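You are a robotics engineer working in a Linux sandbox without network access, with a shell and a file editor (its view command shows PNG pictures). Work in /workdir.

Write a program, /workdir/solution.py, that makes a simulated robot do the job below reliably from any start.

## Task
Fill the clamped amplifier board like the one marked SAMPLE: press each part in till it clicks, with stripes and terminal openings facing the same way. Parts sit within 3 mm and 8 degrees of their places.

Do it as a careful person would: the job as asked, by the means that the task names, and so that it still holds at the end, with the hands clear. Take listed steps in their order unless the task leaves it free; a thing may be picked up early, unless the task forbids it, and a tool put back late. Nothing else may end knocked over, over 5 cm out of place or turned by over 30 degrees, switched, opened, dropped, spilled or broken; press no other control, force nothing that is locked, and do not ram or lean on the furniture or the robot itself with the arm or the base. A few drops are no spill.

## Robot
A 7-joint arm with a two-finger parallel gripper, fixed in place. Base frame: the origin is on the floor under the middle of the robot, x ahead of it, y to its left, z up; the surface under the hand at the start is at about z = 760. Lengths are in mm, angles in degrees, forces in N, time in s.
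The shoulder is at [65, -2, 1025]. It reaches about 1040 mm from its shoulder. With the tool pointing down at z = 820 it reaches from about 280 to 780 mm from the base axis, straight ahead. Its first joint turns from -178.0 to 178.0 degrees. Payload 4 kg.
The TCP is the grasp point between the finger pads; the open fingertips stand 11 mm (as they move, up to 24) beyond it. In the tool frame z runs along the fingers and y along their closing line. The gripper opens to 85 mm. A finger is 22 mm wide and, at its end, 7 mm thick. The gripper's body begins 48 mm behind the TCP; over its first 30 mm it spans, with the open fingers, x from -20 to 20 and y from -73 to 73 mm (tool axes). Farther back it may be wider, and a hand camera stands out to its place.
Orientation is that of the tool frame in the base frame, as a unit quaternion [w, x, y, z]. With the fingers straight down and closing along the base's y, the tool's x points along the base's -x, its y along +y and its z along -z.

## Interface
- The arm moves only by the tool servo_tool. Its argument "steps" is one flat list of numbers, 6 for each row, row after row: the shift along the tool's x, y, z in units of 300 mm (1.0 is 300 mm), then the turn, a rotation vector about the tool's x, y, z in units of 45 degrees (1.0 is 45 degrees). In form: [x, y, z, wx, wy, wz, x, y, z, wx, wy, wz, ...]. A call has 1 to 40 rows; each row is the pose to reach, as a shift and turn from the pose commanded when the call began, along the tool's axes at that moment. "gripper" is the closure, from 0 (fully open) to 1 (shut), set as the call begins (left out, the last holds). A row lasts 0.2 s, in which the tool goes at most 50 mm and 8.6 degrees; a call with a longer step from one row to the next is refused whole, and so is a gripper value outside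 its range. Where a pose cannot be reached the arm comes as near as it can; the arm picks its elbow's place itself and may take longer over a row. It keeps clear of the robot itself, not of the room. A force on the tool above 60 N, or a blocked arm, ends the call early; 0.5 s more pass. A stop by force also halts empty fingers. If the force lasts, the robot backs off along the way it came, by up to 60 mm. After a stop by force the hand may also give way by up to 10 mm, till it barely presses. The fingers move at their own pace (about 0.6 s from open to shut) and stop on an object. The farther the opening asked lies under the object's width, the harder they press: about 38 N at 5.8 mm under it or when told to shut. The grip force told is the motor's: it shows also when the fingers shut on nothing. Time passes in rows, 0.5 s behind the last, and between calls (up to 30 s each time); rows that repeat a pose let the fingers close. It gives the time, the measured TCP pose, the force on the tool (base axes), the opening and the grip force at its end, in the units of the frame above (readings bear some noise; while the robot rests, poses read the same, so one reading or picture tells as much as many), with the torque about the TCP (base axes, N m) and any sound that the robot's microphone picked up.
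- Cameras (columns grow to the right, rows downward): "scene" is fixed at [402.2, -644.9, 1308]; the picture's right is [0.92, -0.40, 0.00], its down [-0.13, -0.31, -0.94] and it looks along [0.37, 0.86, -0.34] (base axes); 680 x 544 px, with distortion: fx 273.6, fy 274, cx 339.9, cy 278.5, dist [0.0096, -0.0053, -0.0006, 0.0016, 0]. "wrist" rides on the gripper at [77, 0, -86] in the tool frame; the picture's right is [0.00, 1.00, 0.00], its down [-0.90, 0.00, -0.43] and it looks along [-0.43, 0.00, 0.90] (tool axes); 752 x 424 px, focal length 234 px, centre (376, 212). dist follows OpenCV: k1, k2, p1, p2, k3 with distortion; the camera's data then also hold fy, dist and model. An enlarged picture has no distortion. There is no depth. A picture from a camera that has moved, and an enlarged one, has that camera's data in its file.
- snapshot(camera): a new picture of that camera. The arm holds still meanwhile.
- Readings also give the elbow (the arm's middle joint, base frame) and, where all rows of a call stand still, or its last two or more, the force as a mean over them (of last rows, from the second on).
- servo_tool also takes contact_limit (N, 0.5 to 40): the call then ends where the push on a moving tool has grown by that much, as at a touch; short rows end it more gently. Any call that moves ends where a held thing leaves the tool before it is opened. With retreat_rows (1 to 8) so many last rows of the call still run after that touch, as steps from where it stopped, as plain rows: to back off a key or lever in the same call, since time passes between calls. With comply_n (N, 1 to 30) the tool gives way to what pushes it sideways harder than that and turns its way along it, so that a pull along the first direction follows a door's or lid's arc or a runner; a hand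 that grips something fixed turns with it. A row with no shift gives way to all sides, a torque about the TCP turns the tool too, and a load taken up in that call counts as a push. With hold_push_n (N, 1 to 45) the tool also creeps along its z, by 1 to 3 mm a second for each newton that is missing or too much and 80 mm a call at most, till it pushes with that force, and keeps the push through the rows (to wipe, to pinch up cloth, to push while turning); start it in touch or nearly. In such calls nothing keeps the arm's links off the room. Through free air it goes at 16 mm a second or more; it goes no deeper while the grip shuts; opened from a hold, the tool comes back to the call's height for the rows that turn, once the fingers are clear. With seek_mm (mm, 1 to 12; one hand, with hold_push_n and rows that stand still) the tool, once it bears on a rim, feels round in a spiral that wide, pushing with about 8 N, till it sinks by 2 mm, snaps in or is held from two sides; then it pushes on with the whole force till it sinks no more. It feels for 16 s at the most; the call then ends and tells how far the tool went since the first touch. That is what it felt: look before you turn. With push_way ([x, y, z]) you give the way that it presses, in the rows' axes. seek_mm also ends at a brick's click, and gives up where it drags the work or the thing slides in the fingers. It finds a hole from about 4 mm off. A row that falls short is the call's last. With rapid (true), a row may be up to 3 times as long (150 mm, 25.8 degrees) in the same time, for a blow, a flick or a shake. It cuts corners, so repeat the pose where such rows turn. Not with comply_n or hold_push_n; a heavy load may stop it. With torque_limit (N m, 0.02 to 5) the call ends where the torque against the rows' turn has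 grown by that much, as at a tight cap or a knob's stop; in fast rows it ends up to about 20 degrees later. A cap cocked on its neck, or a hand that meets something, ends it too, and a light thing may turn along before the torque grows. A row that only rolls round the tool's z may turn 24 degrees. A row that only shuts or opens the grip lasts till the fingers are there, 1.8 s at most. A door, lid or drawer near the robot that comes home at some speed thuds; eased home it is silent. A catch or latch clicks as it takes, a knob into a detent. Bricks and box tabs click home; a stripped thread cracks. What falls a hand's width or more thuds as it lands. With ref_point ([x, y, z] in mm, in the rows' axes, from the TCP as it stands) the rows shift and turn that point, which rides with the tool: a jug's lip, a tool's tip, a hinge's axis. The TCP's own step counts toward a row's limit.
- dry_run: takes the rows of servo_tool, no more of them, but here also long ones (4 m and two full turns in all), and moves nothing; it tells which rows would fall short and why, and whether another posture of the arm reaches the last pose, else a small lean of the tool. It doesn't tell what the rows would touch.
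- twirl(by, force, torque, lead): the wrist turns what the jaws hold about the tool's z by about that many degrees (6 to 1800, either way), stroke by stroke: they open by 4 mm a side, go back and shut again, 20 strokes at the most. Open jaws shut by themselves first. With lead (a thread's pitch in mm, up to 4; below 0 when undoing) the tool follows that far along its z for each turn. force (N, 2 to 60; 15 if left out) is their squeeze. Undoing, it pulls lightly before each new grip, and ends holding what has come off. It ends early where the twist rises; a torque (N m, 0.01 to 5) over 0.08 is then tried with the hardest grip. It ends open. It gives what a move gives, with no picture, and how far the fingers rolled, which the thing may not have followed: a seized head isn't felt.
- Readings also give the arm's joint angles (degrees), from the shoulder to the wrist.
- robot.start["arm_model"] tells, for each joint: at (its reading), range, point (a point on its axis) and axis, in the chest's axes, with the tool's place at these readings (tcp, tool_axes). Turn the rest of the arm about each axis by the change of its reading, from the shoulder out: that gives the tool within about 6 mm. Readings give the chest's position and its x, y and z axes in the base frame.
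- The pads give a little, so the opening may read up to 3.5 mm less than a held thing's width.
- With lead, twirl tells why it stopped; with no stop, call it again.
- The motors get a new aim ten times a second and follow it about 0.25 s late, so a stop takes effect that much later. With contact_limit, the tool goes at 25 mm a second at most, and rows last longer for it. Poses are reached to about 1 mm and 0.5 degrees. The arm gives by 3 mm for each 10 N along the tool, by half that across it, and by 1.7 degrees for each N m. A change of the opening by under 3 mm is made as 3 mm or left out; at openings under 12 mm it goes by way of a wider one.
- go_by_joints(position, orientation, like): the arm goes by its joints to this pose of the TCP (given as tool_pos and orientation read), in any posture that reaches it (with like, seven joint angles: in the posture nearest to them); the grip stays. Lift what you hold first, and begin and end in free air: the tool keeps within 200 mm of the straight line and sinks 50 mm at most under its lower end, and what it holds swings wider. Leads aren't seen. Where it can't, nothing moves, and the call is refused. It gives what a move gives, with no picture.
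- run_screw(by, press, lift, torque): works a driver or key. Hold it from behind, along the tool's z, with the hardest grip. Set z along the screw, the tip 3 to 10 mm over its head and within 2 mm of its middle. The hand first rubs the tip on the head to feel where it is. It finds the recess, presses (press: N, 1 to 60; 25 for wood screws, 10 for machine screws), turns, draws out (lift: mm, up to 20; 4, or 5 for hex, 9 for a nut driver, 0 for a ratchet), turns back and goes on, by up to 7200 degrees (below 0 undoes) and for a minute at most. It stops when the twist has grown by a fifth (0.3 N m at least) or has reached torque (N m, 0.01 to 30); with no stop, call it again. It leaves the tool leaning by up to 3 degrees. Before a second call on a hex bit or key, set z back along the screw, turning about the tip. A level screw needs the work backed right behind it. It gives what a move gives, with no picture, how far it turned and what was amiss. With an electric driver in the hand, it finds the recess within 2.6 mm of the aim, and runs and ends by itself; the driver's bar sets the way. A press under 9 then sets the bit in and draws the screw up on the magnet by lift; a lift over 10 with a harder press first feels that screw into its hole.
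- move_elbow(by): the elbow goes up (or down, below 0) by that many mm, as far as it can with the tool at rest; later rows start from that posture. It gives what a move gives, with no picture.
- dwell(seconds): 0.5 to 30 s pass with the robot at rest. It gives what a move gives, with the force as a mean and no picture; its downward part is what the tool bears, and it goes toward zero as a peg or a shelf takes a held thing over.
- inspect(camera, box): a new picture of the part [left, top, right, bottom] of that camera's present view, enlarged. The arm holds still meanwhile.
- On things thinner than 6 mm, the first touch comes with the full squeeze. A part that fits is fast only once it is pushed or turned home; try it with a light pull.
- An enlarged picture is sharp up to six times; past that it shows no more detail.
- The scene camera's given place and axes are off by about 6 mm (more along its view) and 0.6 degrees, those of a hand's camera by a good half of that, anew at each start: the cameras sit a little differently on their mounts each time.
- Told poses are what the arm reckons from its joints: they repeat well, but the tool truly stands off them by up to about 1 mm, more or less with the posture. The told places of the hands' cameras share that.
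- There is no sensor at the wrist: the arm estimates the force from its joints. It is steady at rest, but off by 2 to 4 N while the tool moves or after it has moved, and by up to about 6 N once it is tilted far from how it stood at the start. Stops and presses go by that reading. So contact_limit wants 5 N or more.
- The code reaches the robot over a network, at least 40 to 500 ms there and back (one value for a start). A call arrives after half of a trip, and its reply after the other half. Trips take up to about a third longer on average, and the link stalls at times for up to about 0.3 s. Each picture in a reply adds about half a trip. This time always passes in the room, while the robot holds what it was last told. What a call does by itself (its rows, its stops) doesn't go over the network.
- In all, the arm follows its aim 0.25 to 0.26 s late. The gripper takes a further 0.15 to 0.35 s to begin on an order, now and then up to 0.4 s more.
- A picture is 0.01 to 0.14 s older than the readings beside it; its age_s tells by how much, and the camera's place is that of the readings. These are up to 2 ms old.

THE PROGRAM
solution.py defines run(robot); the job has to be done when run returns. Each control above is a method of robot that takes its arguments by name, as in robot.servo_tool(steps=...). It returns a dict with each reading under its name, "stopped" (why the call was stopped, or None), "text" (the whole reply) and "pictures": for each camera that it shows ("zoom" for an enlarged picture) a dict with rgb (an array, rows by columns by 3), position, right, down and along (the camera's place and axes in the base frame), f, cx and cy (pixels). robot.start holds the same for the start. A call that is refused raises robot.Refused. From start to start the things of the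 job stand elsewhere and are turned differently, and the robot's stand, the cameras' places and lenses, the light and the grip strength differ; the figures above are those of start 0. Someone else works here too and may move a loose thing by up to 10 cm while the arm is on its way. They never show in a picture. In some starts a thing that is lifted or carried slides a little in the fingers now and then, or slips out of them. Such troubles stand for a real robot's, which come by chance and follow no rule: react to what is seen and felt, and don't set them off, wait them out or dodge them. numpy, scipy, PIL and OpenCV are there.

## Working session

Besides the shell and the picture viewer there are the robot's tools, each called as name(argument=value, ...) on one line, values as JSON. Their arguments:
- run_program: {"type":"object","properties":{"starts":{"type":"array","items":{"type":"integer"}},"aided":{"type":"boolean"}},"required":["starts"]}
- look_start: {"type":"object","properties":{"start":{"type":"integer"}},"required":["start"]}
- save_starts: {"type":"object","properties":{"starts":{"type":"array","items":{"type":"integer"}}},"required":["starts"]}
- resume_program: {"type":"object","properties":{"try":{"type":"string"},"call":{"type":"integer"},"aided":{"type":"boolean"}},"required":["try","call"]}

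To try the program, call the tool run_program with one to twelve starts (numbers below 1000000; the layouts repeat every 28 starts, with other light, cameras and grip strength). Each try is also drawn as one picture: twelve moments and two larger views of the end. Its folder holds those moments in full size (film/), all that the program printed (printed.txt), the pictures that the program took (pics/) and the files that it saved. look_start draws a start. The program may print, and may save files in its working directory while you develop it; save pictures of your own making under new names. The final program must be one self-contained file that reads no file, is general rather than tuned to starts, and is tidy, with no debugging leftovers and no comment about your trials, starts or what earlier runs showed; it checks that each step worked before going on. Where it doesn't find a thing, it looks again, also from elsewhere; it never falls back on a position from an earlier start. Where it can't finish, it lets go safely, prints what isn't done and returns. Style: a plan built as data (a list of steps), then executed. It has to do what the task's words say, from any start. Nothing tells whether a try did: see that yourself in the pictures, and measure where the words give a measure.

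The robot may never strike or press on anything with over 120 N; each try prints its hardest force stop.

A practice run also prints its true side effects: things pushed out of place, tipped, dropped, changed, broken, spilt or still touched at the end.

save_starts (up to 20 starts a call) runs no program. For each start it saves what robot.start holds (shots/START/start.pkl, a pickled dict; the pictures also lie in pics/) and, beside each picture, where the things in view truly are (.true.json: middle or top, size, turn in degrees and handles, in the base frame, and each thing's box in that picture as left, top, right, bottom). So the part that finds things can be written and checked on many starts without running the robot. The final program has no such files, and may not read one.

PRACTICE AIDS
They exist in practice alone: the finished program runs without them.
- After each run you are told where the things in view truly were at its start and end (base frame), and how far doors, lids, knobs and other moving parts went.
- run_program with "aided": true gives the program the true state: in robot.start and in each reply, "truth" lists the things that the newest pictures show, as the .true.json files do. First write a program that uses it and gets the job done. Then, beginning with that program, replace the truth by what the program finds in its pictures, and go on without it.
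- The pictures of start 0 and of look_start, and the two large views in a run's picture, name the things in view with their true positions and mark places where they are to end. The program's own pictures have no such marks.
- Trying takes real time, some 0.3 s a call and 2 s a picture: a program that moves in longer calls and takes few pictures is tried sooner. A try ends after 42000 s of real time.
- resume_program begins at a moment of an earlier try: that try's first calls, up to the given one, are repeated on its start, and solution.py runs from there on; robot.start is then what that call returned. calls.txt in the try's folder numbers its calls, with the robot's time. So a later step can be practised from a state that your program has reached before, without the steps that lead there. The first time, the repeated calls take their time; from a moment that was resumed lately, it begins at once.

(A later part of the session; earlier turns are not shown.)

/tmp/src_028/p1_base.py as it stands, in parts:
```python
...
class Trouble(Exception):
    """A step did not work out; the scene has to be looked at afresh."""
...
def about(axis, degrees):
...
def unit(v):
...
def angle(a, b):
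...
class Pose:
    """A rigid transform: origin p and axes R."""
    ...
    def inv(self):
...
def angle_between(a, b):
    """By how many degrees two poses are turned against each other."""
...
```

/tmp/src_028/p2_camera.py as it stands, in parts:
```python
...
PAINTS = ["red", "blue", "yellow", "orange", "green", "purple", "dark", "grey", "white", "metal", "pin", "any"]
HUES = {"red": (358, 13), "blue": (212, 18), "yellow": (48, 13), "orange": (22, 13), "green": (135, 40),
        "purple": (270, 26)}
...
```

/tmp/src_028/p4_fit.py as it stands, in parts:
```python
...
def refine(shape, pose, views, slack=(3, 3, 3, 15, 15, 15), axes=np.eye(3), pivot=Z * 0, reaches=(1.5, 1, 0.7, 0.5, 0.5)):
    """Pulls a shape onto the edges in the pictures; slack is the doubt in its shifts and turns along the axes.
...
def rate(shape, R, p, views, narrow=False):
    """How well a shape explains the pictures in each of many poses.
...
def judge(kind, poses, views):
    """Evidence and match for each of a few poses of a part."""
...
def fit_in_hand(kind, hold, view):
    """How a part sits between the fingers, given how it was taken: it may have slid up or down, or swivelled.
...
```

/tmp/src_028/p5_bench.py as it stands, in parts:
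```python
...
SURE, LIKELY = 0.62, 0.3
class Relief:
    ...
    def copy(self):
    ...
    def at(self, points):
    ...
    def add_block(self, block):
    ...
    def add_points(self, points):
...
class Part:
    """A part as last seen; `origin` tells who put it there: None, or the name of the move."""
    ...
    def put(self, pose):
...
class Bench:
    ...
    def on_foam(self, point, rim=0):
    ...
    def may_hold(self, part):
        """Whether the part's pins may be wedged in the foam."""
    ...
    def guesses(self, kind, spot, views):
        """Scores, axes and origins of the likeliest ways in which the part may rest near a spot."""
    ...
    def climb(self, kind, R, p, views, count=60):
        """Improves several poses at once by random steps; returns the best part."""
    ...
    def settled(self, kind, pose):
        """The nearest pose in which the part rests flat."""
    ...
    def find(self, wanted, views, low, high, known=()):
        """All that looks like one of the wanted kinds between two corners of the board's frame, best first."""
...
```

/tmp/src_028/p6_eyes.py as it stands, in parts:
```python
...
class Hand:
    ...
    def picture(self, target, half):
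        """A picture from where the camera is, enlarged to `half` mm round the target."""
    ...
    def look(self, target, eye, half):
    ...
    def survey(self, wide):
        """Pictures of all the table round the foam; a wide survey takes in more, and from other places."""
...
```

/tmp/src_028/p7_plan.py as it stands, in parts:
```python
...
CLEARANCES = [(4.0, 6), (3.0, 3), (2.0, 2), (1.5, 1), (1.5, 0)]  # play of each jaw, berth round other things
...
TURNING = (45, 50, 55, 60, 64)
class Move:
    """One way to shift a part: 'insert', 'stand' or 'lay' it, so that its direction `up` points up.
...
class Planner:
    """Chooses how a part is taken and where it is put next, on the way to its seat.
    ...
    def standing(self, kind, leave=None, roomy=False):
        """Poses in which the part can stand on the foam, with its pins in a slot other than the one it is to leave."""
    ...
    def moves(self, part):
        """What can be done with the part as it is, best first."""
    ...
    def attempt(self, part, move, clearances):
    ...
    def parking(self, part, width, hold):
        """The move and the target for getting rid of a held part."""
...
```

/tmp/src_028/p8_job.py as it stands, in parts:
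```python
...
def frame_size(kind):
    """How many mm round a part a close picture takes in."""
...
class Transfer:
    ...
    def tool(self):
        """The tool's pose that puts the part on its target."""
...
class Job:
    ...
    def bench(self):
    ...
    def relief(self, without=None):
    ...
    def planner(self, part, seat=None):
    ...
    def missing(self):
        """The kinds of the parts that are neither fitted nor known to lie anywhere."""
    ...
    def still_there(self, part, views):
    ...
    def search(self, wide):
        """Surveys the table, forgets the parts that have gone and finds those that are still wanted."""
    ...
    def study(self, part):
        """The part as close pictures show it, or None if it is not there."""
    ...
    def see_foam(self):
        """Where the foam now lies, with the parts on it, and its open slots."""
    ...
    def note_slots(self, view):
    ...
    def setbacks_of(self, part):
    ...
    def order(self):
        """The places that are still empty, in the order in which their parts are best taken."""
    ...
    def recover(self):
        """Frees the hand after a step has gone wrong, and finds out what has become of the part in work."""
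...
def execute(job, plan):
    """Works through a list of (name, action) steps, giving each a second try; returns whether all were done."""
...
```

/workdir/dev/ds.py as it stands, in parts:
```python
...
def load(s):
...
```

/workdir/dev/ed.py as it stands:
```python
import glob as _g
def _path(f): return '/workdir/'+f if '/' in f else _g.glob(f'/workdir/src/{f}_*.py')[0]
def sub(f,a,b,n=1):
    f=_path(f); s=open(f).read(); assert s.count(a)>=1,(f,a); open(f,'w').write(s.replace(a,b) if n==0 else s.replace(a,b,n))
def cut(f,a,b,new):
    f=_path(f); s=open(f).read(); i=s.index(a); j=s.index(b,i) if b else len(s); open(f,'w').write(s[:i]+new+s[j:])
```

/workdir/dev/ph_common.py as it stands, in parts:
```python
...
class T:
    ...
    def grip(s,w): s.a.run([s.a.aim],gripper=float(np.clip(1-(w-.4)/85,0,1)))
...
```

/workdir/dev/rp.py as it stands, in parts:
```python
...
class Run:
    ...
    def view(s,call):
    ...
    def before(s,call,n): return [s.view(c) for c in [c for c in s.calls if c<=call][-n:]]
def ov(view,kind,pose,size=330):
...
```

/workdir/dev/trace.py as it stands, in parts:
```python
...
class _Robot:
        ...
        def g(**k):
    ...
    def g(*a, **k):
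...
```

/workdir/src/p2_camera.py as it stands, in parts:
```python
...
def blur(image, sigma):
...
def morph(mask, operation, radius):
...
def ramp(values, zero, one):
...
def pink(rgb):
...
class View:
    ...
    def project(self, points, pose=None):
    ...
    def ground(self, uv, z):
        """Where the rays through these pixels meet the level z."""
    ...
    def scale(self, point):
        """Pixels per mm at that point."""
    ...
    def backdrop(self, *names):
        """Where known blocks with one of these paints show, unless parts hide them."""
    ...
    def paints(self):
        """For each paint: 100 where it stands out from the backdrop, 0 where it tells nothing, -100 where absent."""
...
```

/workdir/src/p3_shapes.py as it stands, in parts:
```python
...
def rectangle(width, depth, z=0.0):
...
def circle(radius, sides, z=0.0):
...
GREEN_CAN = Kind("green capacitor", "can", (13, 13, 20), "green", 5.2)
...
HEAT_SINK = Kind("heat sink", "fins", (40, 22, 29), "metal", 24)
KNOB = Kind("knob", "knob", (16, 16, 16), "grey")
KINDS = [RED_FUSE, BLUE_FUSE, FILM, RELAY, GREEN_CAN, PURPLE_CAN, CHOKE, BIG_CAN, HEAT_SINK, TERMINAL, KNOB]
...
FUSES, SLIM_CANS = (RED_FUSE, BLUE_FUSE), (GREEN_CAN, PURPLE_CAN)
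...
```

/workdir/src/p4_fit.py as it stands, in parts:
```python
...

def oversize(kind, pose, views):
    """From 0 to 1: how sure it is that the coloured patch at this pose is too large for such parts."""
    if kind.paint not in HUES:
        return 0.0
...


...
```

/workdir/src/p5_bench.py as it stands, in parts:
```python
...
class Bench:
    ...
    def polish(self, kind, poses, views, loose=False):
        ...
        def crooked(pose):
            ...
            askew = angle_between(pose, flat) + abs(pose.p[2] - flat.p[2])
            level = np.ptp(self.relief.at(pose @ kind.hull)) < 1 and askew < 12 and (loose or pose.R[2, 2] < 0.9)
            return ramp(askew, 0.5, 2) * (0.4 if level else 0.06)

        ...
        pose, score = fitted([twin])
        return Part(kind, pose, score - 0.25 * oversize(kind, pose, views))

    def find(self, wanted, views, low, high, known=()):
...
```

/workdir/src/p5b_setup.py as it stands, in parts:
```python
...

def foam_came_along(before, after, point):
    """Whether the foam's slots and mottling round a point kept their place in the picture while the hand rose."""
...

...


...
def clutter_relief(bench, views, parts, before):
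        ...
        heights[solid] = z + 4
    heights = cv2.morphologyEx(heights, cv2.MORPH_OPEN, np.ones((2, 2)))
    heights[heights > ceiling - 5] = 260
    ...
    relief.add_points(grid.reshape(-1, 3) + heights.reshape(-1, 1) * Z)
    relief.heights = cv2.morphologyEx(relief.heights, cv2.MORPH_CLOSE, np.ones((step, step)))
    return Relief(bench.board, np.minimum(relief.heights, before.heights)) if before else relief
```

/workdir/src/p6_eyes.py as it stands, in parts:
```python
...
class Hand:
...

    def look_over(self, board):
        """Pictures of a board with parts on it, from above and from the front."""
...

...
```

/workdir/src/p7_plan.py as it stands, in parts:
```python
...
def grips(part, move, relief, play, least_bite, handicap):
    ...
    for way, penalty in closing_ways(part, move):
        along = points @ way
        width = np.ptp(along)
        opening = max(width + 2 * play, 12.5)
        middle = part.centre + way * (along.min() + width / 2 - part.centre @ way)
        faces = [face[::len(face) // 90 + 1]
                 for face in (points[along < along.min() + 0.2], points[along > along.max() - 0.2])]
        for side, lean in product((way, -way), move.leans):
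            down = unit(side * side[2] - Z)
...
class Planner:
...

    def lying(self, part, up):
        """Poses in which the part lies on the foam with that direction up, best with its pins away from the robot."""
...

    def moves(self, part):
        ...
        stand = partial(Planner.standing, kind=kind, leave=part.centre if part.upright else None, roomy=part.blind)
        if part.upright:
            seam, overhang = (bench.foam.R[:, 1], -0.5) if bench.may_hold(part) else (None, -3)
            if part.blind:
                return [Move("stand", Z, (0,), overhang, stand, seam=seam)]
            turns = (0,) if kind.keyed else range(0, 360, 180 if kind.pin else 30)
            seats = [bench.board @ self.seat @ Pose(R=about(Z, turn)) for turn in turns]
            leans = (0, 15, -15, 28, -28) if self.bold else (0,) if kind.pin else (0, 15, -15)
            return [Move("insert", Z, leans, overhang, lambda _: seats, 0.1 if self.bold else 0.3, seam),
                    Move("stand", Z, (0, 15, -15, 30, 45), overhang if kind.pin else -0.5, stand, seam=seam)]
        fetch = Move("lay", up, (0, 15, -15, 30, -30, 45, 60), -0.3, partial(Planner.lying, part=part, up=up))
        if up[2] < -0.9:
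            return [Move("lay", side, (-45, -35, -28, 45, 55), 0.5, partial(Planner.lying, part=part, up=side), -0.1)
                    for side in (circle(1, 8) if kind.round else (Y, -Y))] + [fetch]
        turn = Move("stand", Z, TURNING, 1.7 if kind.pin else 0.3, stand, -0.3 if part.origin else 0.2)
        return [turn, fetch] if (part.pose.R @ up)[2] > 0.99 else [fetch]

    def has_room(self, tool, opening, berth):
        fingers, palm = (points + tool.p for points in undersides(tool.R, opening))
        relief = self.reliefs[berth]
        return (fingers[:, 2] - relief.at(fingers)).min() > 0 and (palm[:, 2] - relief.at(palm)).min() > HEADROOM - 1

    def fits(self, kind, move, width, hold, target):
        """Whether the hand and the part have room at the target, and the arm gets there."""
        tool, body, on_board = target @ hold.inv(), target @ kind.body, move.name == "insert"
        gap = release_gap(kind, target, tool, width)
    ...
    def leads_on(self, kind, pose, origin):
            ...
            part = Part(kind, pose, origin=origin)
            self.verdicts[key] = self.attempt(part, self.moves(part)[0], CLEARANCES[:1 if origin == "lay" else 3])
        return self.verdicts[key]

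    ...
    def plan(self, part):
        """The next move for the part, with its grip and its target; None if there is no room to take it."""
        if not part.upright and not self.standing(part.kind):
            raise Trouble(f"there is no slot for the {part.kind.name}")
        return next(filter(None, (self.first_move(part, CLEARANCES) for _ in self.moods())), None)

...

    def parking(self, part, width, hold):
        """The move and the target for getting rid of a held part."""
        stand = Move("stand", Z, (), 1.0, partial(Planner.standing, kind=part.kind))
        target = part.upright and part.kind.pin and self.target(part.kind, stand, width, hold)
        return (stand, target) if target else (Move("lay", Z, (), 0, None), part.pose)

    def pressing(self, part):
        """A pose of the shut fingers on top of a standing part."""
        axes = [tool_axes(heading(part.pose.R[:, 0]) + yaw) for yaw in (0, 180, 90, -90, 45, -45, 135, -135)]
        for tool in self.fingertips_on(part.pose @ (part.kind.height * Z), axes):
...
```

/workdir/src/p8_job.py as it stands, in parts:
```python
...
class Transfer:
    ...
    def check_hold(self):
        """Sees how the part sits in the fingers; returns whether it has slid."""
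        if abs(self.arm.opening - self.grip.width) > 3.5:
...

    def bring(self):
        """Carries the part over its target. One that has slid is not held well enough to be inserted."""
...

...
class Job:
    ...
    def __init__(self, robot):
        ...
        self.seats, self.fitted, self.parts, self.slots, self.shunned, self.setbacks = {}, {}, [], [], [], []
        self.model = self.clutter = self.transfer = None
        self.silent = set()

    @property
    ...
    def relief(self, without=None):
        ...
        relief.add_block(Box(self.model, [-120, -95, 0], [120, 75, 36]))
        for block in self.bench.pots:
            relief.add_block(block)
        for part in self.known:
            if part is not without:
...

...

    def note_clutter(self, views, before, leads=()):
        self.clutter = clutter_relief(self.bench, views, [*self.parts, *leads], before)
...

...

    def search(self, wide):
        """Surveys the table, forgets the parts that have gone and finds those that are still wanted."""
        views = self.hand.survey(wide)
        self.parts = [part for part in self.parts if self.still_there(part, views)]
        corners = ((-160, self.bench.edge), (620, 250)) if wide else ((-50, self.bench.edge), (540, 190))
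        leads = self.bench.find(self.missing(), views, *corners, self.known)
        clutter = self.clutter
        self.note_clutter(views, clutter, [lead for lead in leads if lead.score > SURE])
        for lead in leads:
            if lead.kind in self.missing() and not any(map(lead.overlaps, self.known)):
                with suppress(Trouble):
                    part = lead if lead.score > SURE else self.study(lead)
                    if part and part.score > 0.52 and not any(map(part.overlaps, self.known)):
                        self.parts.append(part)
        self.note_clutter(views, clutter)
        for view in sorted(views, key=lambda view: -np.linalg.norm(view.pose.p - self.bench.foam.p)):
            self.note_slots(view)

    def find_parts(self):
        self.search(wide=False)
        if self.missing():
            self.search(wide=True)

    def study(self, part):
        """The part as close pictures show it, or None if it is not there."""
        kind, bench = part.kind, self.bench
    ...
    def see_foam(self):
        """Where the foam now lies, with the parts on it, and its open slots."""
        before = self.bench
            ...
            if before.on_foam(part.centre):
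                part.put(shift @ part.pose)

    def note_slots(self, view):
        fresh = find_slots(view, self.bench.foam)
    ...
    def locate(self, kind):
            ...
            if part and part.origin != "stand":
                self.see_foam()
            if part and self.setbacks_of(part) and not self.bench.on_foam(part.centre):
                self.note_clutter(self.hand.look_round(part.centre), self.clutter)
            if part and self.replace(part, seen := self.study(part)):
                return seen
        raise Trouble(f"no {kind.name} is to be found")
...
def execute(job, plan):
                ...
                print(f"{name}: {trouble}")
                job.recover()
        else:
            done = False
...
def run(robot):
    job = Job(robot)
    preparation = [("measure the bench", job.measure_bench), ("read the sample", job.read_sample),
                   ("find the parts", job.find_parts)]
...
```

View /tmp/g.jpg

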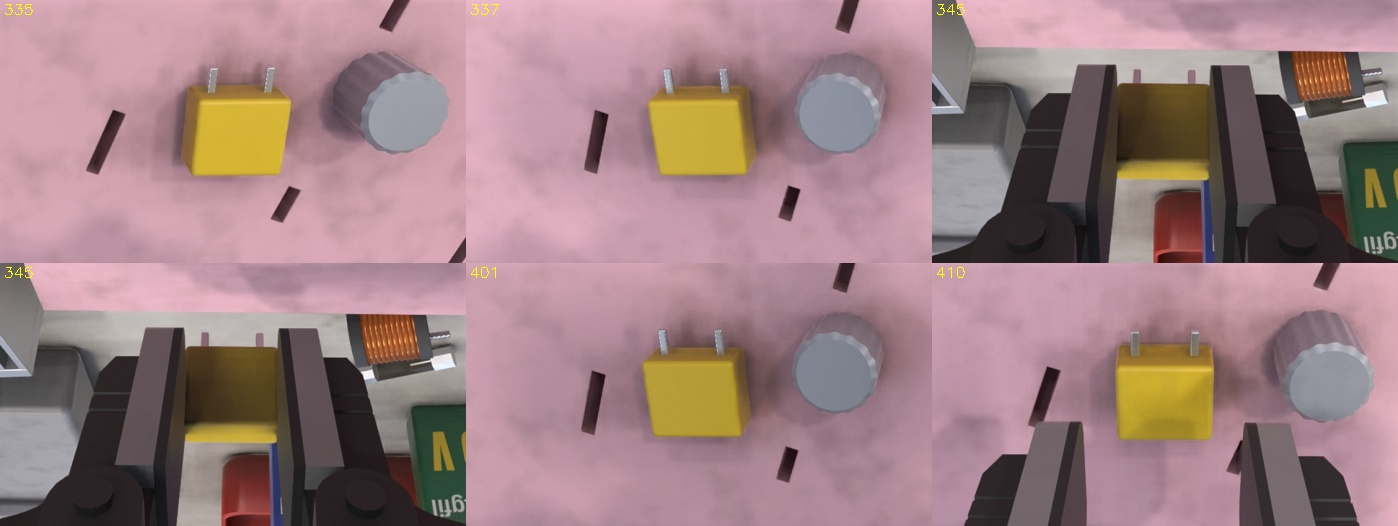

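```bash
cd /workdir; cat > dev/hb.py <<'E'
# in-hand benchmark: hb.py -> lists cases where truth or fit says that the part slid
exec(open('/workdir/dev/rp.py').read())
import sys
np.set_printoptions(suppress=True,precision=1,linewidth=200)
K={k.name:k for k in KINDS}; rows=[]
for d in sorted(glob.glob('/workdir/runs/*_start*'))[::1]:
    n,s=int(d.split('/')[-1][:3]),int(d.split('start')[-1])
    if n<int(sys.argv[1]): continue
    try: r=Run(n,s)
    except Exception: continue
    for call,name,hold,T in r.S['hands'] or []:
        k=K[name]; v=r.view(call); hold=Pose(*hold); pose=v.tool@hold; mid=(k.height-k.pin)/2*Z
        T=[t for t in T or [] if 'centre' in t and np.linalg.norm(np.array(t['centre'])-pose@mid)<12 and k.name.split()[0] in t['name']]
        fit=v.tool@fit_in_hand(k,hold,v)
        slid=angle(pose.R[:,2],fit.R[:,2])>5 or np.linalg.norm(pose.p-fit.p)>3
        if T:
            t=T[0]; e0=pose@mid-t['centre']; e1=fit@mid-t['centre']; t0=abs(t.get('tilt',0)-angle(pose.R[:,2],Z)); t1=abs(t.get('tilt',0)-angle(fit.R[:,2],Z))
            bad0=np.linalg.norm(e0)>3.2 or t0>6; bad1=np.linalg.norm(e1)>3.2 or t1>6
            rows.append((bad0,bad1,slid))
            if bad0 or bad1 or slid: print(n,s,call,name[:9],'taken',e0,round(t0),'fit',e1,round(t1),'SLID'*slid,'MISS'*(bad1 and not slid),'FALSE'*(slid and not bad0),flush=True)
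        elif slid: print(n,s,call,name[:9],'no truth SLID',fit.p-pose.p,round(angle(pose.R[:,2],fit.R[:,2])))
R=np.array(rows); print(len(R),'bad',R[:,0].sum(),'missed',(R[:,1]&~R[:,2]).sum(),'false',(R[:,2]&~R[:,0]).sum())
E
time python dev/hb.py 26 2>&1 | cut -c1-130
```

```text
26 1 181 knob no truth SLID [-0.4 -1.8  1.6] 13
Traceback (most recent call last):
  File "/workdir/dev/hb.py", line 20, in <module>
    if bad0 or bad1 or slid: print(n,s,call,name[:9],'taken',e0,round(t0),'fit',e1,round(t1),'SLID'*slid,'MISS'*(bad1 and not slid
                                                                                             ~~~~~~^~~~~
TypeError: can't multiply sequence by non-int of type 'numpy.bool'
real	0m9.858s
user	0m11.128s
sys	0m0.354s
```

```bash
cd /workdir; sed -i "s/'SLID'\*slid,'MISS'\*(bad1 and not slid),'FALSE'\*(slid and not bad0)/'SLID'*int(slid),'MISS'*int(bad1 and not slid),'FALSE'*int(slid and not bad0)/" dev/hb.py; time python dev/hb.py 26 2>&1 | cut -c1-130
```

```text
26 1 181 knob no truth SLID [-0.4 -1.8  1.6] 13
26 1 755 purple ca taken [-0.3  0.4 -3.8] 0 fit [-0.1  0.3 -3.7] 0  MISS 
26 1 1146 purple ca taken [-0.5  0.4 -3.4] 0 fit [-0.3  0.2 -3.2] 0  MISS 
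26 10 1348 knob no truth SLID [ 1.2 -1.4  4.6] 12
26 19 207 knob no truth SLID [ 0.4 -1.4  1.7] 11
26 19 493 purple ca taken [-0.3  1.1 -3.7] 0 fit [-0.1  1.  -3.5] 0  MISS 
26 20 712 green cap taken [-0.1  0.9 -3.2] 1 fit [-0.1  0.7  2.7] 6 SLID  
26 20 722 green cap taken [0.1 0.8 1.2] 6 fit [0.1 0.6 1.3] 6  MISS 
26 20 727 green cap taken [0.2 1.  0.3] 9 fit [0.3 0.8 0.4] 9  MISS 
26 20 732 green cap taken [-0.4  0.2 -0.4] 10 fit [-0.3  0.1 -0.3] 10  MISS 
26 20 783 green cap taken [-0.4  0.8 -2.9] 0 fit [-0.4  0.3  1.8] 4 SLID  FALSE
26 20 956 relay taken [-0.9  1.7  6.4] 4 fit [-0.9  1.7  0.7] 2 SLID  
26 20 984 film capa taken [-0.8  0.5 -0.9] 1 fit [-0.9  1.3 -3.4] 17 SLID  FALSE
26 24 581 green cap taken [-1.3  0.8 -3.1] 1 fit [-1.3  0.8 -3.1] 1  MISS 
26 27 219 purple ca taken [-3.2  3.1  9.6] 16 fit [-2.6  2.5  5.2] 2 SLID  
26 27 221 purple ca taken [-2.   0.9  5.5] 2 fit [-2.   0.9  5.5] 2  MISS 
26 27 225 purple ca taken [-4.9  4.1 -1.9] 27 fit [-5.   4.1 -1.9] 27  MISS 
26 27 596 green cap taken [-1.1 -0.3 -9.4] 0 fit [-1.1 -0.4 -9.4] 0  MISS 
26 27 1312 purple ca taken [-0.3 -0.3 -4.4] 0 fit [-0.3 -0.3 -4.4] 0  MISS 
26 7 317 purple ca taken [ 0.7 -0.1 -3.6] 0 fit [ 0.8 -0.1 -3.5] 0  MISS 
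26 7 574 purple ca taken [ 0.4 -0.2 -3.6] 0 fit [ 0.5 -0.2 -3.5] 0  MISS 
26 7 579 purple ca taken [ 1.  -0.7 -4. ] 1 fit [ 1.3 -1.2  3.5] 11 SLID  
26 7 584 purple ca taken [ 1.5 -0.8  2.9] 13 fit [ 1.8 -1.   3.1] 13  MISS 
26 7 589 purple ca taken [ 1.5 -2.3  2.9] 13 fit [ 1.5 -2.4  3. ] 13  MISS 
26 7 636 purple ca taken [ 0.4 -0.5 -3.9] 0 fit [ 0.5 -0.5 -3.9] 0  MISS 
28 1 692 knob no truth SLID [ 0.1 -3.5 -6.3] 29
28 27 860 red fuse taken [-1.1 -0.   3.1] 0 fit [-1.2  0.   3. ] 0  MISS 
28 4 816 choke taken [ 2.6 -0.7 -1.1] 7 fit [ 2.4 -0.6 -0.7] 7  MISS 
28 5 112 choke taken [ 1.  -3.6  0.6] 2 fit [ 0.9 -3.5  1. ] 2  MISS 
28 5 161 relay taken [-2.1 -2.6  0.7] 0 fit [-2.  -2.5  0.9] 0  MISS 
28 5 186 relay taken [-0.2 -0.7  4.1] 0 fit [-0.2 -0.7 -0.2] 5 SLID  
28 5 569 film capa taken [-1.7 -2.7  1.6] 1 fit [-1.7 -2.6  1.7] 1  MISS 
28 5 674 terminal  taken [-0.1 -0.6  5.6] 1 fit [-0.2 -0.5  1.1] 0 SLID  
28 5 834 purple ca taken [-1.7 -2.9  0.8] 1 fit [-1.7 -2.8  1.1] 1  MISS 
28 5 1098 heat sink taken [ 1.1 -2.1  4.8] 2 fit [ 0.8 -1.9 -1.4] 0 SLID  
28 5 1331 green cap taken [ 0.4 -1.2  5.9] 17 fit [ 0.1 -1.2  6.1] 17  MISS 
440 bad 30 missed 23 false 2
real	2m52.477s
user	3m14.488s
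sys	0m8.479s
```

```bash
cd /workdir; cat > /tmp/a.py <<'E'
exec(open('/workdir/dev/rp.py').read())
import sys
K={k.name:k for k in KINDS}; rows=[]
def cands(kind, hold, view):
    taken = view.tool @ hold
    side, centre = view.tool.R[:, 1], taken @ kind.middle
    sight = unit(view.pose.p - centre)
    axes = np.column_stack([unit(np.cross(side, sight)), side, unit(sight - side * (sight @ side))])
    def spun(pose):
        if kind.style == "can" and sight @ pose.R[:, 0] > 0:
            options = [pose @ Pose(R=about(Z, spin)) for spin in range(-39, 40, 3)]
            pose = options[judge(kind, options, [view])[0].argmax()]
        return pose
    taken=spun(taken)
    slide, turn = np.reshape(np.meshgrid(np.arange(-9, 9.1, 0.75), range(-30, 31, 3)), (2, -1))
    R = about(side, turn) @ taken.R
    p = centre + np.outer(slide, Z) - R @ kind.middle
    best = rate(kind.fine, R, p, [view], True)[0].argmax()
    (kept, share), (slid, other) = (refine(kind.fine, pose, [view], (0.5, 0.1, 0.01, 0.01, swivel, 0.01), axes, kind.middle) for pose, swivel in ((taken, 0.2), (Pose(p[best], R[best]), 2.0)))
    kept,slid=spun(kept),spun(slid); ev,m=judge(kind,[kept,slid],[view])
    return kept,slid,share,other,ev,m
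for d in sorted(glob.glob('/workdir/runs/02[68]_start*'))[int(sys.argv[1])::2]:
    n,s=int(d.split('/')[-1][:3]),int(d.split('start')[-1])
    try: r=Run(n,s)
    except Exception: continue
    for call,name,hold,T in r.S['hands'] or []:
        k=K[name]; v=r.view(call); hold=Pose(*hold); pose=v.tool@hold; mid=(k.height-k.pin)/2*Z
        T=[t for t in T or [] if 'centre' in t and np.linalg.norm(np.array(t['centre'])-pose@mid)<12 and k.name.split()[0] in t['name']]
        a,b,s0,s1,ev,m=cands(k,hold,v)
        E=[((q@mid-T[0]['centre'])[2],T[0].get('tilt',0)-angle(q.R[:,2],Z)) if T else (np.nan,np.nan) for q in (a,b)]
        rows.append(dict(id=(n,s,call),name=name,lean=angle(v.tool.R[:,2],-Z),E=E,s=(s0,s1),ev=ev,m=m,d=(np.linalg.norm(a@k.middle-b@k.middle),angle(a.R[:,2],b.R[:,2])),im=np.hstack([ov(v,k,q,130) for q in (a,b)])))
pickle.dump(rows,open(f'/tmp/hand{sys.argv[1]}.pkl','wb'))
E
export OMP_NUM_THREADS=1; python /tmp/a.py 0 & python /tmp/a.py 1; wait; cat > /tmp/b.py <<'E'
import pickle,numpy as np,cv2
R=pickle.load(open('/tmp/hand0.pkl','rb'))+pickle.load(open('/tmp/hand1.pkl','rb'))
D=[r for r in R if r['d'][0]>2.5 or r['d'][1]>5]; print(len(R),len(D)); L=[]
for r in sorted(D,key=lambda r:-(r['m'][1]-r['m'][0]))[:45]:
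    E=np.array(r['E']); print(*r['id'],r['name'][:6],f"l{r['lean']:.0f} dm {r['m'][1]-r['m'][0]:.2f} m0 {r['m'][0]:.2f} ds {r['s'][1]-r['s'][0]:.2f} dev {r['ev'][1]-r['ev'][0]:.0f} | kept {E[0,0]:.1f} {E[0,1]:.0f} slid {E[1,0]:.1f} {E[1,1]:.0f}")
    im=r['im'].copy(); cv2.putText(im,' '.join(map(str,r['id'])),(2,10),0,.4,(0,255,255),1); L.append(im)
L=L[:30]; cv2.imwrite('/tmp/g.jpg',np.vstack([np.hstack(L[i:i+5]) for i in range(0,len(L),5)]))
E
python /tmp/b.py
```

```text
494 100
26 27 219 purple l0 dm 0.54 m0 -0.03 ds 0.19 dev 78 | kept 9.4 16 slid 5.3 0
26 27 596 green  l0 dm 0.45 m0 -0.06 ds 0.24 dev 49 | kept -9.4 -0 slid -0.5 -3
28 1 692 knob l19 dm 0.44 m0 0.06 ds 0.20 dev 48 | kept nan nan slid nan nan
28 4 1398 choke l0 dm 0.38 m0 0.46 ds 0.15 dev 59 | kept 0.8 1 slid -2.4 -3
28 5 674 termin l0 dm 0.37 m0 0.16 ds 0.19 dev 57 | kept 5.8 1 slid 1.1 0
28 5 1098 heat s l15 dm 0.37 m0 0.20 ds 0.22 dev 93 | kept 4.7 2 slid -0.7 1
26 7 636 purple l1 dm 0.34 m0 0.15 ds 0.21 dev 46 | kept -3.9 0 slid -0.9 -2
26 10 1348 knob l1 dm 0.33 m0 0.28 ds 0.23 dev 46 | kept nan nan slid nan nan
26 7 579 purple l1 dm 0.32 m0 0.09 ds 0.24 dev 40 | kept -3.9 1 slid 4.4 -14
26 24 717 knob l6 dm 0.30 m0 0.27 ds 0.29 dev 27 | kept nan nan slid nan nan
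26 7 574 purple l1 dm 0.29 m0 0.21 ds 0.21 dev 40 | kept -3.5 0 slid -0.7 -2
26 1 755 purple l1 dm 0.29 m0 0.04 ds 0.11 dev 30 | kept -3.7 0 slid 5.3 -14
26 27 225 purple l18 dm 0.29 m0 0.39 ds 0.10 dev 27 | kept -1.9 27 slid 5.0 13
26 7 317 purple l1 dm 0.29 m0 0.28 ds 0.18 dev 41 | kept -3.5 -0 slid -2.1 -8
28 5 186 relay l0 dm 0.25 m0 0.51 ds 0.20 dev 38 | kept 4.2 -0 slid 0.3 -1
26 20 956 relay l0 dm 0.25 m0 0.47 ds 0.17 dev 37 | kept 6.5 4 slid 1.2 -2
26 20 783 green  l1 dm 0.25 m0 0.08 ds 0.17 dev 32 | kept -2.9 0 slid 2.4 -5
26 1 181 knob l2 dm 0.24 m0 0.38 ds 0.17 dev 27 | kept nan nan slid nan nan
26 24 581 green  l1 dm 0.24 m0 0.18 ds 0.13 dev 30 | kept -3.1 -1 slid -2.2 -8
26 1 1146 purple l1 dm 0.23 m0 0.16 ds 0.13 dev 25 | kept -3.2 -0 slid 5.0 -11
26 20 712 green  l1 dm 0.21 m0 0.06 ds 0.11 dev 26 | kept -3.2 -1 slid 4.4 -12
26 24 371 purple l1 dm 0.21 m0 0.36 ds 0.13 dev 28 | kept -2.9 -1 slid -1.5 -7
28 4 816 choke l26 dm 0.21 m0 0.57 ds 0.26 dev 23 | kept -0.7 7 slid 0.4 1
26 19 493 purple l0 dm 0.21 m0 0.19 ds 0.14 dev 26 | kept -3.5 -0 slid -1.4 -5
26 1 428 green  l0 dm 0.20 m0 0.12 ds 0.10 dev 25 | kept -2.9 -0 slid 0.1 -3
26 19 207 knob l1 dm 0.19 m0 0.51 ds 0.22 dev 20 | kept nan nan slid nan nan
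26 1 204 knob l0 dm 0.18 m0 0.50 ds 0.12 dev 24 | kept nan nan slid nan nan
26 20 722 green  l8 dm 0.17 m0 0.31 ds 0.13 dev 28 | kept 1.3 6 slid -5.2 -19
26 7 589 purple l12 dm 0.17 m0 0.50 ds 0.01 dev 26 | kept 3.0 13 slid -5.1 -7
28 5 961 large  l40 dm 0.14 m0 0.37 ds 0.14 dev 49 | kept 2.8 -0 slid -0.2 -2
28 5 1331 green  l1 dm 0.13 m0 0.54 ds 0.10 dev 42 | kept 6.1 17 slid 1.5 -4
26 20 984 film c l36 dm 0.13 m0 0.52 ds 0.15 dev 16 | kept -1.1 1 slid -3.5 -18
26 20 732 green  l6 dm 0.12 m0 0.32 ds 0.16 dev 24 | kept -0.3 10 slid -7.5 -21
26 27 821 film c l0 dm 0.12 m0 0.69 ds -0.04 dev 4 | kept 0.6 -0 slid -4.6 -31
28 27 651 film c l0 dm 0.11 m0 0.63 ds -0.04 dev 4 | kept 0.7 -0 slid -3.5 -31
26 7 584 purple l12 dm 0.10 m0 0.43 ds 0.00 dev 20 | kept 3.1 13 slid -5.7 -18
26 20 727 green  l9 dm 0.10 m0 0.34 ds 0.14 dev 22 | kept 0.4 9 slid -7.5 -21
26 20 525 heat s l0 dm 0.09 m0 0.16 ds -0.27 dev 21 | kept -0.7 -0 slid -9.5 -30
26 19 439 film c l0 dm 0.09 m0 0.71 ds -0.05 dev 2 | kept 0.2 -0 slid -4.6 -30
26 24 352 purple l35 dm 0.08 m0 0.17 ds 0.01 dev 29 | kept -0.9 -0 slid -1.0 -9
28 2 249 choke l45 dm 0.07 m0 0.67 ds 0.08 dev 17 | kept -1.0 1 slid -1.6 -4
26 20 717 green  l5 dm 0.07 m0 0.35 ds 0.06 dev 12 | kept 2.6 3 slid -2.6 -10
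26 20 638 green  l30 dm 0.07 m0 0.15 ds -0.08 dev 10 | kept -0.4 -0 slid -0.7 -7
26 10 1017 green  l26 dm 0.06 m0 0.02 ds -0.02 dev 11 | kept -1.4 -0 slid -1.7 -7
26 7 1091 blue f l26 dm 0.06 m0 0.20 ds 0.00 dev 15 | kept -0.9 -0 slid -0.1 -7
```

View /tmp/g.jpg

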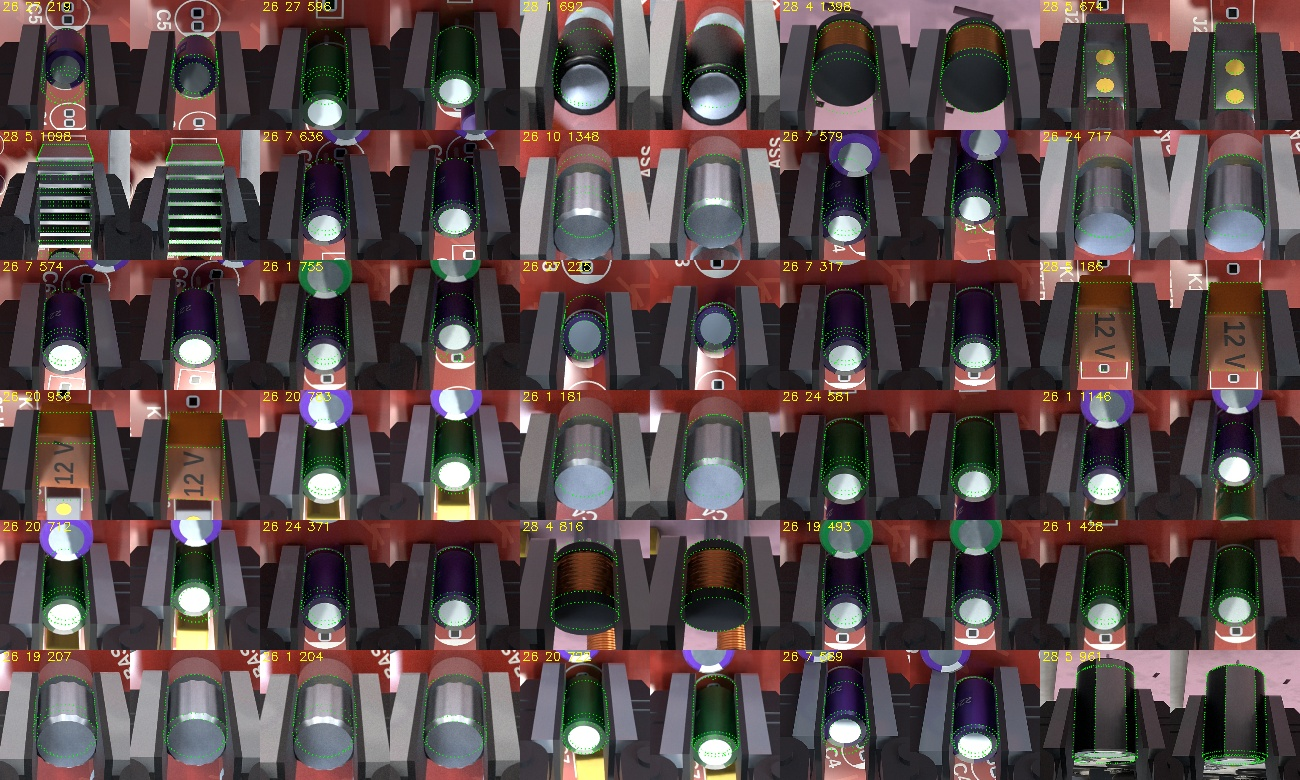

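```bash
cd /workdir; python - <<'E'
exec(open('/workdir/dev/ed.py').read())
# ---- fitting
cut('p4','def oversize','',"""def silhouette(kind, pose, view):
    inside = np.zeros(view.size[::-1], np.uint8)
    cv2.fillConvexPoly(inside, cv2.convexHull(view.project(pose @ kind.body).clip(-9999, 9999).astype(np.int32)), 1)
    return inside > 0


def oversize(kind, pose, views):
    \"\"\"From 0 to 1: how sure it is that the coloured patch at this pose is too large for such parts.\"\"\"
    if kind.paint not in HUES:
        return 0.0
    ratios = []
    for view in views:
        inside = silhouette(kind, pose, view)
        labels = cv2.connectedComponents((view.paints[..., PAINTS.index(kind.paint)] > 50).astype(np.uint8))[1]
        ratios.append((np.isin(labels, labels[inside]) & (labels > 0)).sum() / (inside.sum() + 1))
    return ramp(np.median(ratios) / (1 if kind in FUSES else 2), 1.2, 1.7)


def enclosed(kind, pose, views):
    \"\"\"From 0 to 1: how sure it is that this is a piece of some larger thing, as no bare table shows round it.\"\"\"
    shares = []
    for view in views:
        gap = cv2.distanceTransform((~silhouette(kind, pose, view)).astype(np.uint8), cv2.DIST_L2, 3) / view.scale(pose.p)
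        band = (gap > 2) & (gap < 8) & ~view.backdrop("hand")
        shares.append((band & (view.bare | ~view.backdrop("table"))).sum() / (band.sum() + 1))
    return ramp(np.median(shares), 0.42, 0.15)


def fit_in_hand(kind, hold, view):
    \"\"\"How a part sits between the fingers, given how it was taken: it may have slid up or down, or swivelled.

    One picture does not tell how far off the part is, so that is left as it was. A can's stripe tells if it has spun.
    \"\"\"
    side, centre = view.tool.R[:, 1], view.tool @ hold @ kind.middle
    sight = unit(view.pose.p - centre)
    axes = np.column_stack([unit(np.cross(side, sight)), side, unit(sight - side * (sight @ side))])

    def spun(pose):
        spins = range(-39, 40, 3) if kind.style == "can" and sight @ pose.R[:, 0] > 0 else (0,)
        options = [pose @ Pose(R=about(Z, spin)) for spin in spins]
        return options[judge(kind, options, [view])[0].argmax()]
    taken = spun(view.tool @ hold)
    slide, turn = np.reshape(np.meshgrid(np.arange(-9, 9.1, 0.75), range(-30, 31, 3)), (2, -1))
    R = about(side, turn) @ taken.R
    p = centre + np.outer(slide, Z) - R @ kind.middle
    best = (rate(kind.fine, R, p, [view], True)[0] - 0.7 * np.abs(turn)).argmax()
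    kept, slid = (spun(refine(kind.fine, pose, [view], (0.5, 0.1, 0.01, 0.01, swivel, 0.01), axes, kind.middle)[0])
                  for pose, swivel in ((taken, 0.2), (Pose(p[best], R[best]), 1.0)))
    evidence, match = np.diff(judge(kind, [kept, slid], [view]))[:, 0]
    return view.tool.inv() @ (slid if evidence > 20 and match > 0.11 else kept)
""")
# ---- bench
sub('p5','askew < 12 and','askew < 16 and')
sub('p5','''        return Part(kind, pose, score - 0.25 * oversize(kind, pose, views))
''','''        return Part(kind, pose, score - self.doubt(kind, pose, views))

    def doubt(self, kind, pose, views):
        """What speaks against a find: it is too large, is a piece of something else, or stands where pins cannot."""
        def apart(gap):
            return self.relief.at(pose @ kind.middle + circle(kind.width / 2 + gap, 24)).max() < self.table + 1
        on_pins = kind.pin > 0 and pose.R[2, 2] > 0.85 and apart(5)
        return 0.25 * oversize(kind, pose, views) + 0.3 * (apart(25) and enclosed(kind, pose, views)) + 0.5 * on_pins
''')
sub('p5b','heights = cv2.morphologyEx(heights, cv2.MORPH_OPEN, np.ones((2, 2)))','heights = ndimage.grey_opening(heights, 2)')
sub('p5b','relief.heights = cv2.morphologyEx(relief.heights, cv2.MORPH_CLOSE, np.ones((step, step)))','relief.heights = cv2.dilate(relief.heights, np.ones((step, step)))')
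sub('p5b','''def foam_came_along''','''def find_strays(view, foam, parts):
    """Points that cover whatever lies on the foam apart from these parts."""
    things = morph(view.backdrop("foam") & ~pink(blur(view.rgb, 1)), cv2.MORPH_OPEN, 2.4 * view.zoom)
    labels = cv2.connectedComponents(things.astype(np.uint8))[1]
    taken = morph(view.backdrop("hand"), cv2.MORPH_DILATE, 3)
    for part in parts:
        taken |= silhouette(part.kind, part.pose, view)
    strays = things & ~np.isin(labels, labels[taken])
    return view.ground(np.argwhere(strays)[:, ::-1] + 0.5, foam.p[2] + 8) + 16 * Z


def foam_came_along''')
# ---- eyes
sub('p6','''    def look_over(self, board):''','''    def look_into_corners(self):
        """Closer pictures of the foam's four quarters."""
        foam = self.bench.foam
        return [self.look(foam @ corner, foam @ (corner + 200 * Z), 80) for corner in rectangle(130, 90)]

    def look_over(self, board):''')
E
grep -n "def rectangle" -A4 src/p*.py; grep -n "def circle" -A5 src/p*.py; sed -n 1,30p src/p1_base.py
```

```text
src/p3_shapes.py:36:def rectangle(width, depth, z=0.0):
src/p3_shapes.py-37-    return np.array([[-1, -1, 0], [1, -1, 0], [1, 1, 0], [-1, 1, 0]]) * [width / 2, depth / 2, 0] + z * Z
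src/p3_shapes.py-38-
src/p3_shapes.py-39-
src/p3_shapes.py-40-def circle(radius, sides, z=0.0):
src/p3_shapes.py:40:def circle(radius, sides, z=0.0):
src/p3_shapes.py-41-    return radius * about(Z, np.arange(sides) * 360 / sides) @ X + z * Z
src/p3_shapes.py-42-
src/p3_shapes.py-43-
src/p3_shapes.py-44-def spread(length, pitch):
src/p3_shapes.py-45-    """Evenly spread fractions of a length, about a pitch apart."""
from contextlib import suppress
from functools import cache, cached_property, partial
from itertools import islice, product

import cv2
import numpy as np
from scipy import ndimage
from scipy.optimize import least_squares
from scipy.spatial import cKDTree
from scipy.spatial.transform import Rotation

# ---------------------------------------------------------------- geometry

X, Y, Z = np.eye(3)
DOWN = np.diag([-1.0, 1.0, -1.0])


class Trouble(Exception):
    """A step did not work out; the scene has to be looked at afresh."""


def rot(vector):
    """Rotation matrices from rotation vectors in degrees."""
    return Rotation.from_rotvec(np.radians(vector)).as_matrix()


def rotvec(matrix):
    return np.degrees(Rotation.from_matrix(matrix).as_rotvec())
```

```bash
cd /workdir; python - <<'E'
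exec(open('/workdir/dev/ed.py').read())
# ---- planner
sub('p7','''        along = points @ way
        width = np.ptp(along)
''','''        along = points @ way
        width = np.ptp(along)
        squared = Pose(part.centre, part.kind.squared(part.pose.R, way))
        if angle_between(squared, part.pose) > 4:
            swept = squared @ (part.kind.cloud - part.kind.middle)
            penalty += 0.35 * (relief.at(swept) > swept[:, 2] + 2).any()
''')
cut('p7','''        if part.upright:
            seam, overhang''','    def has_room','''        turns = (0,) if kind.keyed else range(0, 360, 180 if kind.pin else 30)
        seats = partial(Planner.seated, turns=turns)
        if part.upright:
            seam, overhang = (bench.foam.R[:, 1], -0.5) if bench.may_hold(part) else (None, -3)
            if part.blind:
                return [Move("stand", Z, (0,), overhang, stand, seam=seam)]
            leans = (0, 15, -15, 28, -28) if self.bold else (0,) if kind.pin else (0, 15, -15)
            return [Move("insert", Z, leans, overhang, seats, 0.1 if self.bold else 0.3, seam),
                    Move("stand", Z, (0, 15, -15, 30, 45), overhang if kind.pin else -0.5, stand, seam=seam)]
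        fetch = Move("lay", up, (0, 15, -15, 30, -30, 45, 60), -0.3, partial(Planner.lying, part=part, up=up))
        if up[2] < -0.9:
            return [Move("lay", side, (-45, -35, -28, 45, 55), 0.5, partial(Planner.lying, part=part, up=side), -0.1)
                    for side in (circle(1, 8) if kind.round else (Y, -Y))] + [fetch]
        if (part.pose.R @ up)[2] < 0.99:
            return [fetch]
        turn = Move("stand", Z, TURNING, 1.7 if kind.pin else 0.3, stand, -0.3 if part.origin else 0.2)
        shortcut = Move("insert", Z, TURNING, -3, seats, -0.3)
        return [turn, shortcut, fetch] if self.bold and kind is HEAT_SINK else [turn, fetch]

''')
sub('p7','''    def lying(self, part, up):''','''    def seated(self, turns):
        return [self.bench.board @ self.seat @ Pose(R=about(Z, turn)) for turn in turns]

    def lying(self, part, up):''')
sub('p7','''            self.verdicts[key] = self.attempt(part, self.moves(part)[0], CLEARANCES[:1 if origin == "lay" else 3])
''','''            self.verdicts[key] = any(self.attempt(part, move, CLEARANCES[:1 if origin == "lay" else 3])
                                     for move in self.moves(part)[:-1])
''')
sub('p7','''        if not part.upright and not self.standing(part.kind):
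            raise Trouble(f"there is no slot for the {part.kind.name}")
''','')
cut('p7','    def parking','    def pressing','''    def parking(self, part, width, hold):
        """The move and the target for getting rid of a held part: on the foam, or else where it was."""
        up = self.bench.settled(part.kind, part.pose).R[2]
        move = (Move("stand", Z, (), 1.0, partial(Planner.standing, kind=part.kind)) if part.upright else
                Move("lay", up, (), 1.0, partial(Planner.lying, part=part, up=up)))
        target = (part.upright or not self.bench.on_foam(part.centre)) and self.target(part.kind, move, width, hold)
        return (move, target) if target else (Move("lay", Z, (), 0, None), part.pose)

''')
# ---- job
cut('p8','''        """Sees how the part sits in the fingers''','    def bring','''        """Sees how the part sits in the fingers; returns whether it has slid out or swivelled."""
        if self.move.name == "lay" and self.arm.opening > min(self.kind.size) - 3.5:
            return False
        if abs(self.arm.opening - self.grip.width) > 3.5:
            raise Trouble(f"the {self.kind.name} has slipped in the fingers")
        view = self.hand.picture(self.arm.pose @ self.hold @ self.kind.middle, frame_size(self.kind))
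        before, self.hold = self.hold, fit_in_hand(self.kind, self.hold, view)
        rise = (view.tool.R @ (self.hold.p - before.p))[2]
        return angle(before.R[:, 2], self.hold.R[:, 2]) > 5 or not -3 < rise < 5

''')
sub('p8','''        self.model = self.clutter = self.transfer = None
''','''        self.model = self.clutter = self.transfer = None
        self.strays = np.zeros((0, 3))
''')
sub('p8','''        for block in self.bench.pots:
            relief.add_block(block)
''','''        relief.add_points(self.strays)
        for block in self.bench.pots:
            relief.add_block(block)
''')
cut('p8','    def search(self','    def find_parts','''    def search(self, wide):
        """Surveys the table, forgets the parts that have gone and finds those that are still wanted.

        Faint finds, and those that give trouble, count only if nothing better turns up.
        """
        views = self.hand.survey(wide)
        present = [part for part in self.parts if self.still_there(part, views)]
        doubtful = [part for part in present if not part.origin and (part.score < SURE or self.setbacks_of(part) > 1)]
        self.parts, self.strays = [part for part in present if part not in doubtful], np.zeros((0, 3))
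        corners = ((-160, self.bench.edge), (620, 250)) if wide else ((-50, self.bench.edge), (540, 190))
        leads = self.bench.find(self.missing(), views, *corners, self.known)
        clutter = self.clutter
        self.note_clutter(views, clutter, [lead for lead in leads if lead.score > SURE])
        for lead in filter(self.wanted, leads):
            with suppress(Trouble):
                part = lead if lead.score > SURE else self.study(lead)
                if part and part.score > 0.52 and self.wanted(part):
                    (self.parts if part.score > SURE else doubtful).append(part)
        for part in filter(self.wanted, sorted(doubtful, key=lambda part: -part.score)):
            self.parts.append(part)
        self.note_clutter(views, clutter)
        for view in sorted(views, key=lambda view: -np.linalg.norm(view.pose.p - self.bench.foam.p)):
            self.note_slots(view)

''')
sub('p8','''    def note_clutter(self''','''    def wanted(self, part):
        return part.kind in self.missing() and not any(map(part.overlaps, self.known))

    def note_clutter(self''')
sub('p8','''        """Where the foam now lies, with the parts on it, and its open slots."""''','''        """Where the foam now lies, with the parts on it, its open slots and anything unknown."""''')
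sub('p8','''                part.put(shift @ part.pose)
''','''                part.put(shift @ part.pose)
        self.strays = find_strays(view, self.bench.foam, self.parts)
''')
sub('p8','''                self.see_foam()
            if part and self.setbacks_of''','''                self.see_foam()
            if part and not self.planner(part).standing(kind):
                for view in self.hand.look_into_corners():
                    self.note_slots(view)
            if part and self.setbacks_of''')
cut('p8','''    preparation = [''','''    job.recover()
    empty''','''    preparation = [("measure the bench", job.measure_bench), ("read the sample", job.read_sample)]
    if all(execute(job, [step]) for step in preparation):
        for _ in range(4):
            if len(job.fitted) < len(PLACES) and execute(job, [("find the parts", job.find_parts)]):
                plan = [(f"fit {place.name}", partial(job.fill, place)) for place in job.order()]
                execute(job, plan + [("check the board", job.check_board)])
        execute(job, [("press all parts home", job.press_home)])
''')
E
grep -n "def __matmul__" -A8 src/p1_base.py; grep -n "def angle_between" -A3 src/p1_base.py
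```

```text
62:    def __matmul__(self, other):
63-        if isinstance(other, Pose):
64-            return Pose(self.p + self.R @ other.p, self.R @ other.R)
65-        return np.asarray(other, float) @ self.R.T + self.p
66-
67-    def inv(self):
68-        return Pose(-self.R.T @ self.p, self.R.T)
69-
70-    def shifted(self, shift):
81:def angle_between(a, b):
82-    """By how many degrees two poses are turned against each other."""
83-    return np.degrees(np.arccos(np.clip(((a.R * b.R).sum() - 1) / 2, -1, 1)))
84-
```

```bash
cd /workdir; cat > /tmp/a.py <<'E'
exec(open('/workdir/dev/rp.py').read())
import sys,re
K={k.name:k for k in KINDS}
for n,s in [(28,1),(28,4),(28,5),(28,7),(28,2),(28,27)][int(sys.argv[1])::2]:
    r=Run(n,s); st=r.S['states']; out=[]
    for line in open(r.dir+'/log.txt'):
        if '] foam [' not in line: continue
        c=int(line[1:].split()[0]); later=[k for k in st if k>c]
        if not later or c not in r.calls: continue
        S=st[min(later)]; parts=[Part(K[p[0]],Pose(*p[1])) for p in S['parts']]; v=r.view(c); foam=Pose(*S['foam'])
        P=find_strays(v,foam,parts)
        if len(P): out.append(f'{c}:{(foam.inv()@P).mean(0)[:2].round().astype(int).tolist()}/{len(P)/v.zoom**2:.0f}')
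    print(n,s,len(out),' '.join(out[:8]),'...',' '.join(out[-6:]),flush=True)
E
export OMP_NUM_THREADS=1; python /tmp/a.py 0 & python /tmp/a.py 1; wait
cat > /tmp/c.py <<'E'
exec(open('/workdir/dev/rp.py').read())
np.set_printoptions(suppress=True,precision=2,linewidth=200)
for n,s,c,m,k in [(28,1,78,2,KNOB),(28,1,62,3,KNOB),(28,4,1003,2,KNOB),(28,1,1017,2,GREEN_CAN),(28,1,310,3,HEAT_SINK),(28,1,66,2,KNOB),(25,0,767,2,KNOB),(25,0,786,2,KNOB),(25,22,58,2,KNOB),(26,24,705,2,KNOB),(28,2,763,2,KNOB),(26,19,64,2,KNOB)]:
    r=Run(n,s); V=r.before(c,m); b=r.bench(c); t=V[-1].target
    p=b.climb(k,*b.guesses(k,t,V)[1:],V); print(n,s,c,k.name,b.foam.inv()@p.centre,round(angle(p.pose.R[:,2],Z)),round(p.score,2),round(b.doubt(k,p.pose,V),2))
E
python /tmp/c.py
```

```text
28 1 48 150:[-68, -39]/486 174:[-7, -26]/272 190:[-4, -10]/1673 304:[-67, 29]/997 313:[-63, 21]/752 332:[-62, 20]/748 347:[-61, 17]/958 385:[-39, 14]/649 ... 1391:[21, 4]/446 1405:[22, 5]/457 1427:[22, 4]/455 1471:[18, 0]/403 1486:[37, 25]/815 1518:[33, 17]/648
28 4 51 84:[24, -17]/244 99:[26, -21]/292 138:[29, -22]/216 155:[28, -22]/301 202:[30, -22]/219 218:[29, -21]/329 256:[28, -22]/325 271:[29, -21]/330 ... 1433:[20, -36]/232 1471:[18, -36]/300 1486:[19, -36]/347 1524:[20, -36]/236 1539:[18, -37]/229 1562:[18, -37]/303
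28 7 1 659:[112, 74]/11 ... 659:[112, 74]/11
28 5 4 712:[-44, -84]/121 804:[9, 58]/11 1201:[-111, -80]/29 1347:[61, -86]/489 ... 712:[-44, -84]/121 804:[9, 58]/11 1201:[-111, -80]/29 1347:[61, -86]/489
28 27 3 68:[-87, 58]/13 890:[-71, -84]/463 946:[-108, -84]/24 ... 68:[-87, 58]/13 890:[-71, -84]/463 946:[-108, -84]/24
28 2 0  ... 
28 1 78 knob [-53.53 135.27  -2.03] 18 0.67 0.0
28 1 62 knob [237.01 197.51  -3.94] 72 0.17 0.29
28 4 1003 knob [236.97 191.8   -6.09] 90 0.45 0.3
28 1 1017 green capacitor [-85.42 134.79  -3.98] 0 0.13 0.5
28 1 310 heat sink [330.06 147.51  -2.97] 90 0.49 0.0
28 1 66 knob [-77.04 -68.66   5.79] 1 0.87 0.0
25 0 767 knob [ -46.17 -106.12   -6.06] 90 0.74 0.0
25 0 786 knob [-12.26   2.42   7.84] 90 0.58 0.0
25 22 58 knob [131.66  59.45  -6.11] 90 0.62 0.0
26 24 705 knob [-49.71  99.02  -7.1 ] 0 0.99 0.0
28 2 763 knob [-128.01  -69.67   -7.45] 1 0.89 0.0
26 19 64 knob [-115.     17.62    5.08] 1 0.87 0.0
```

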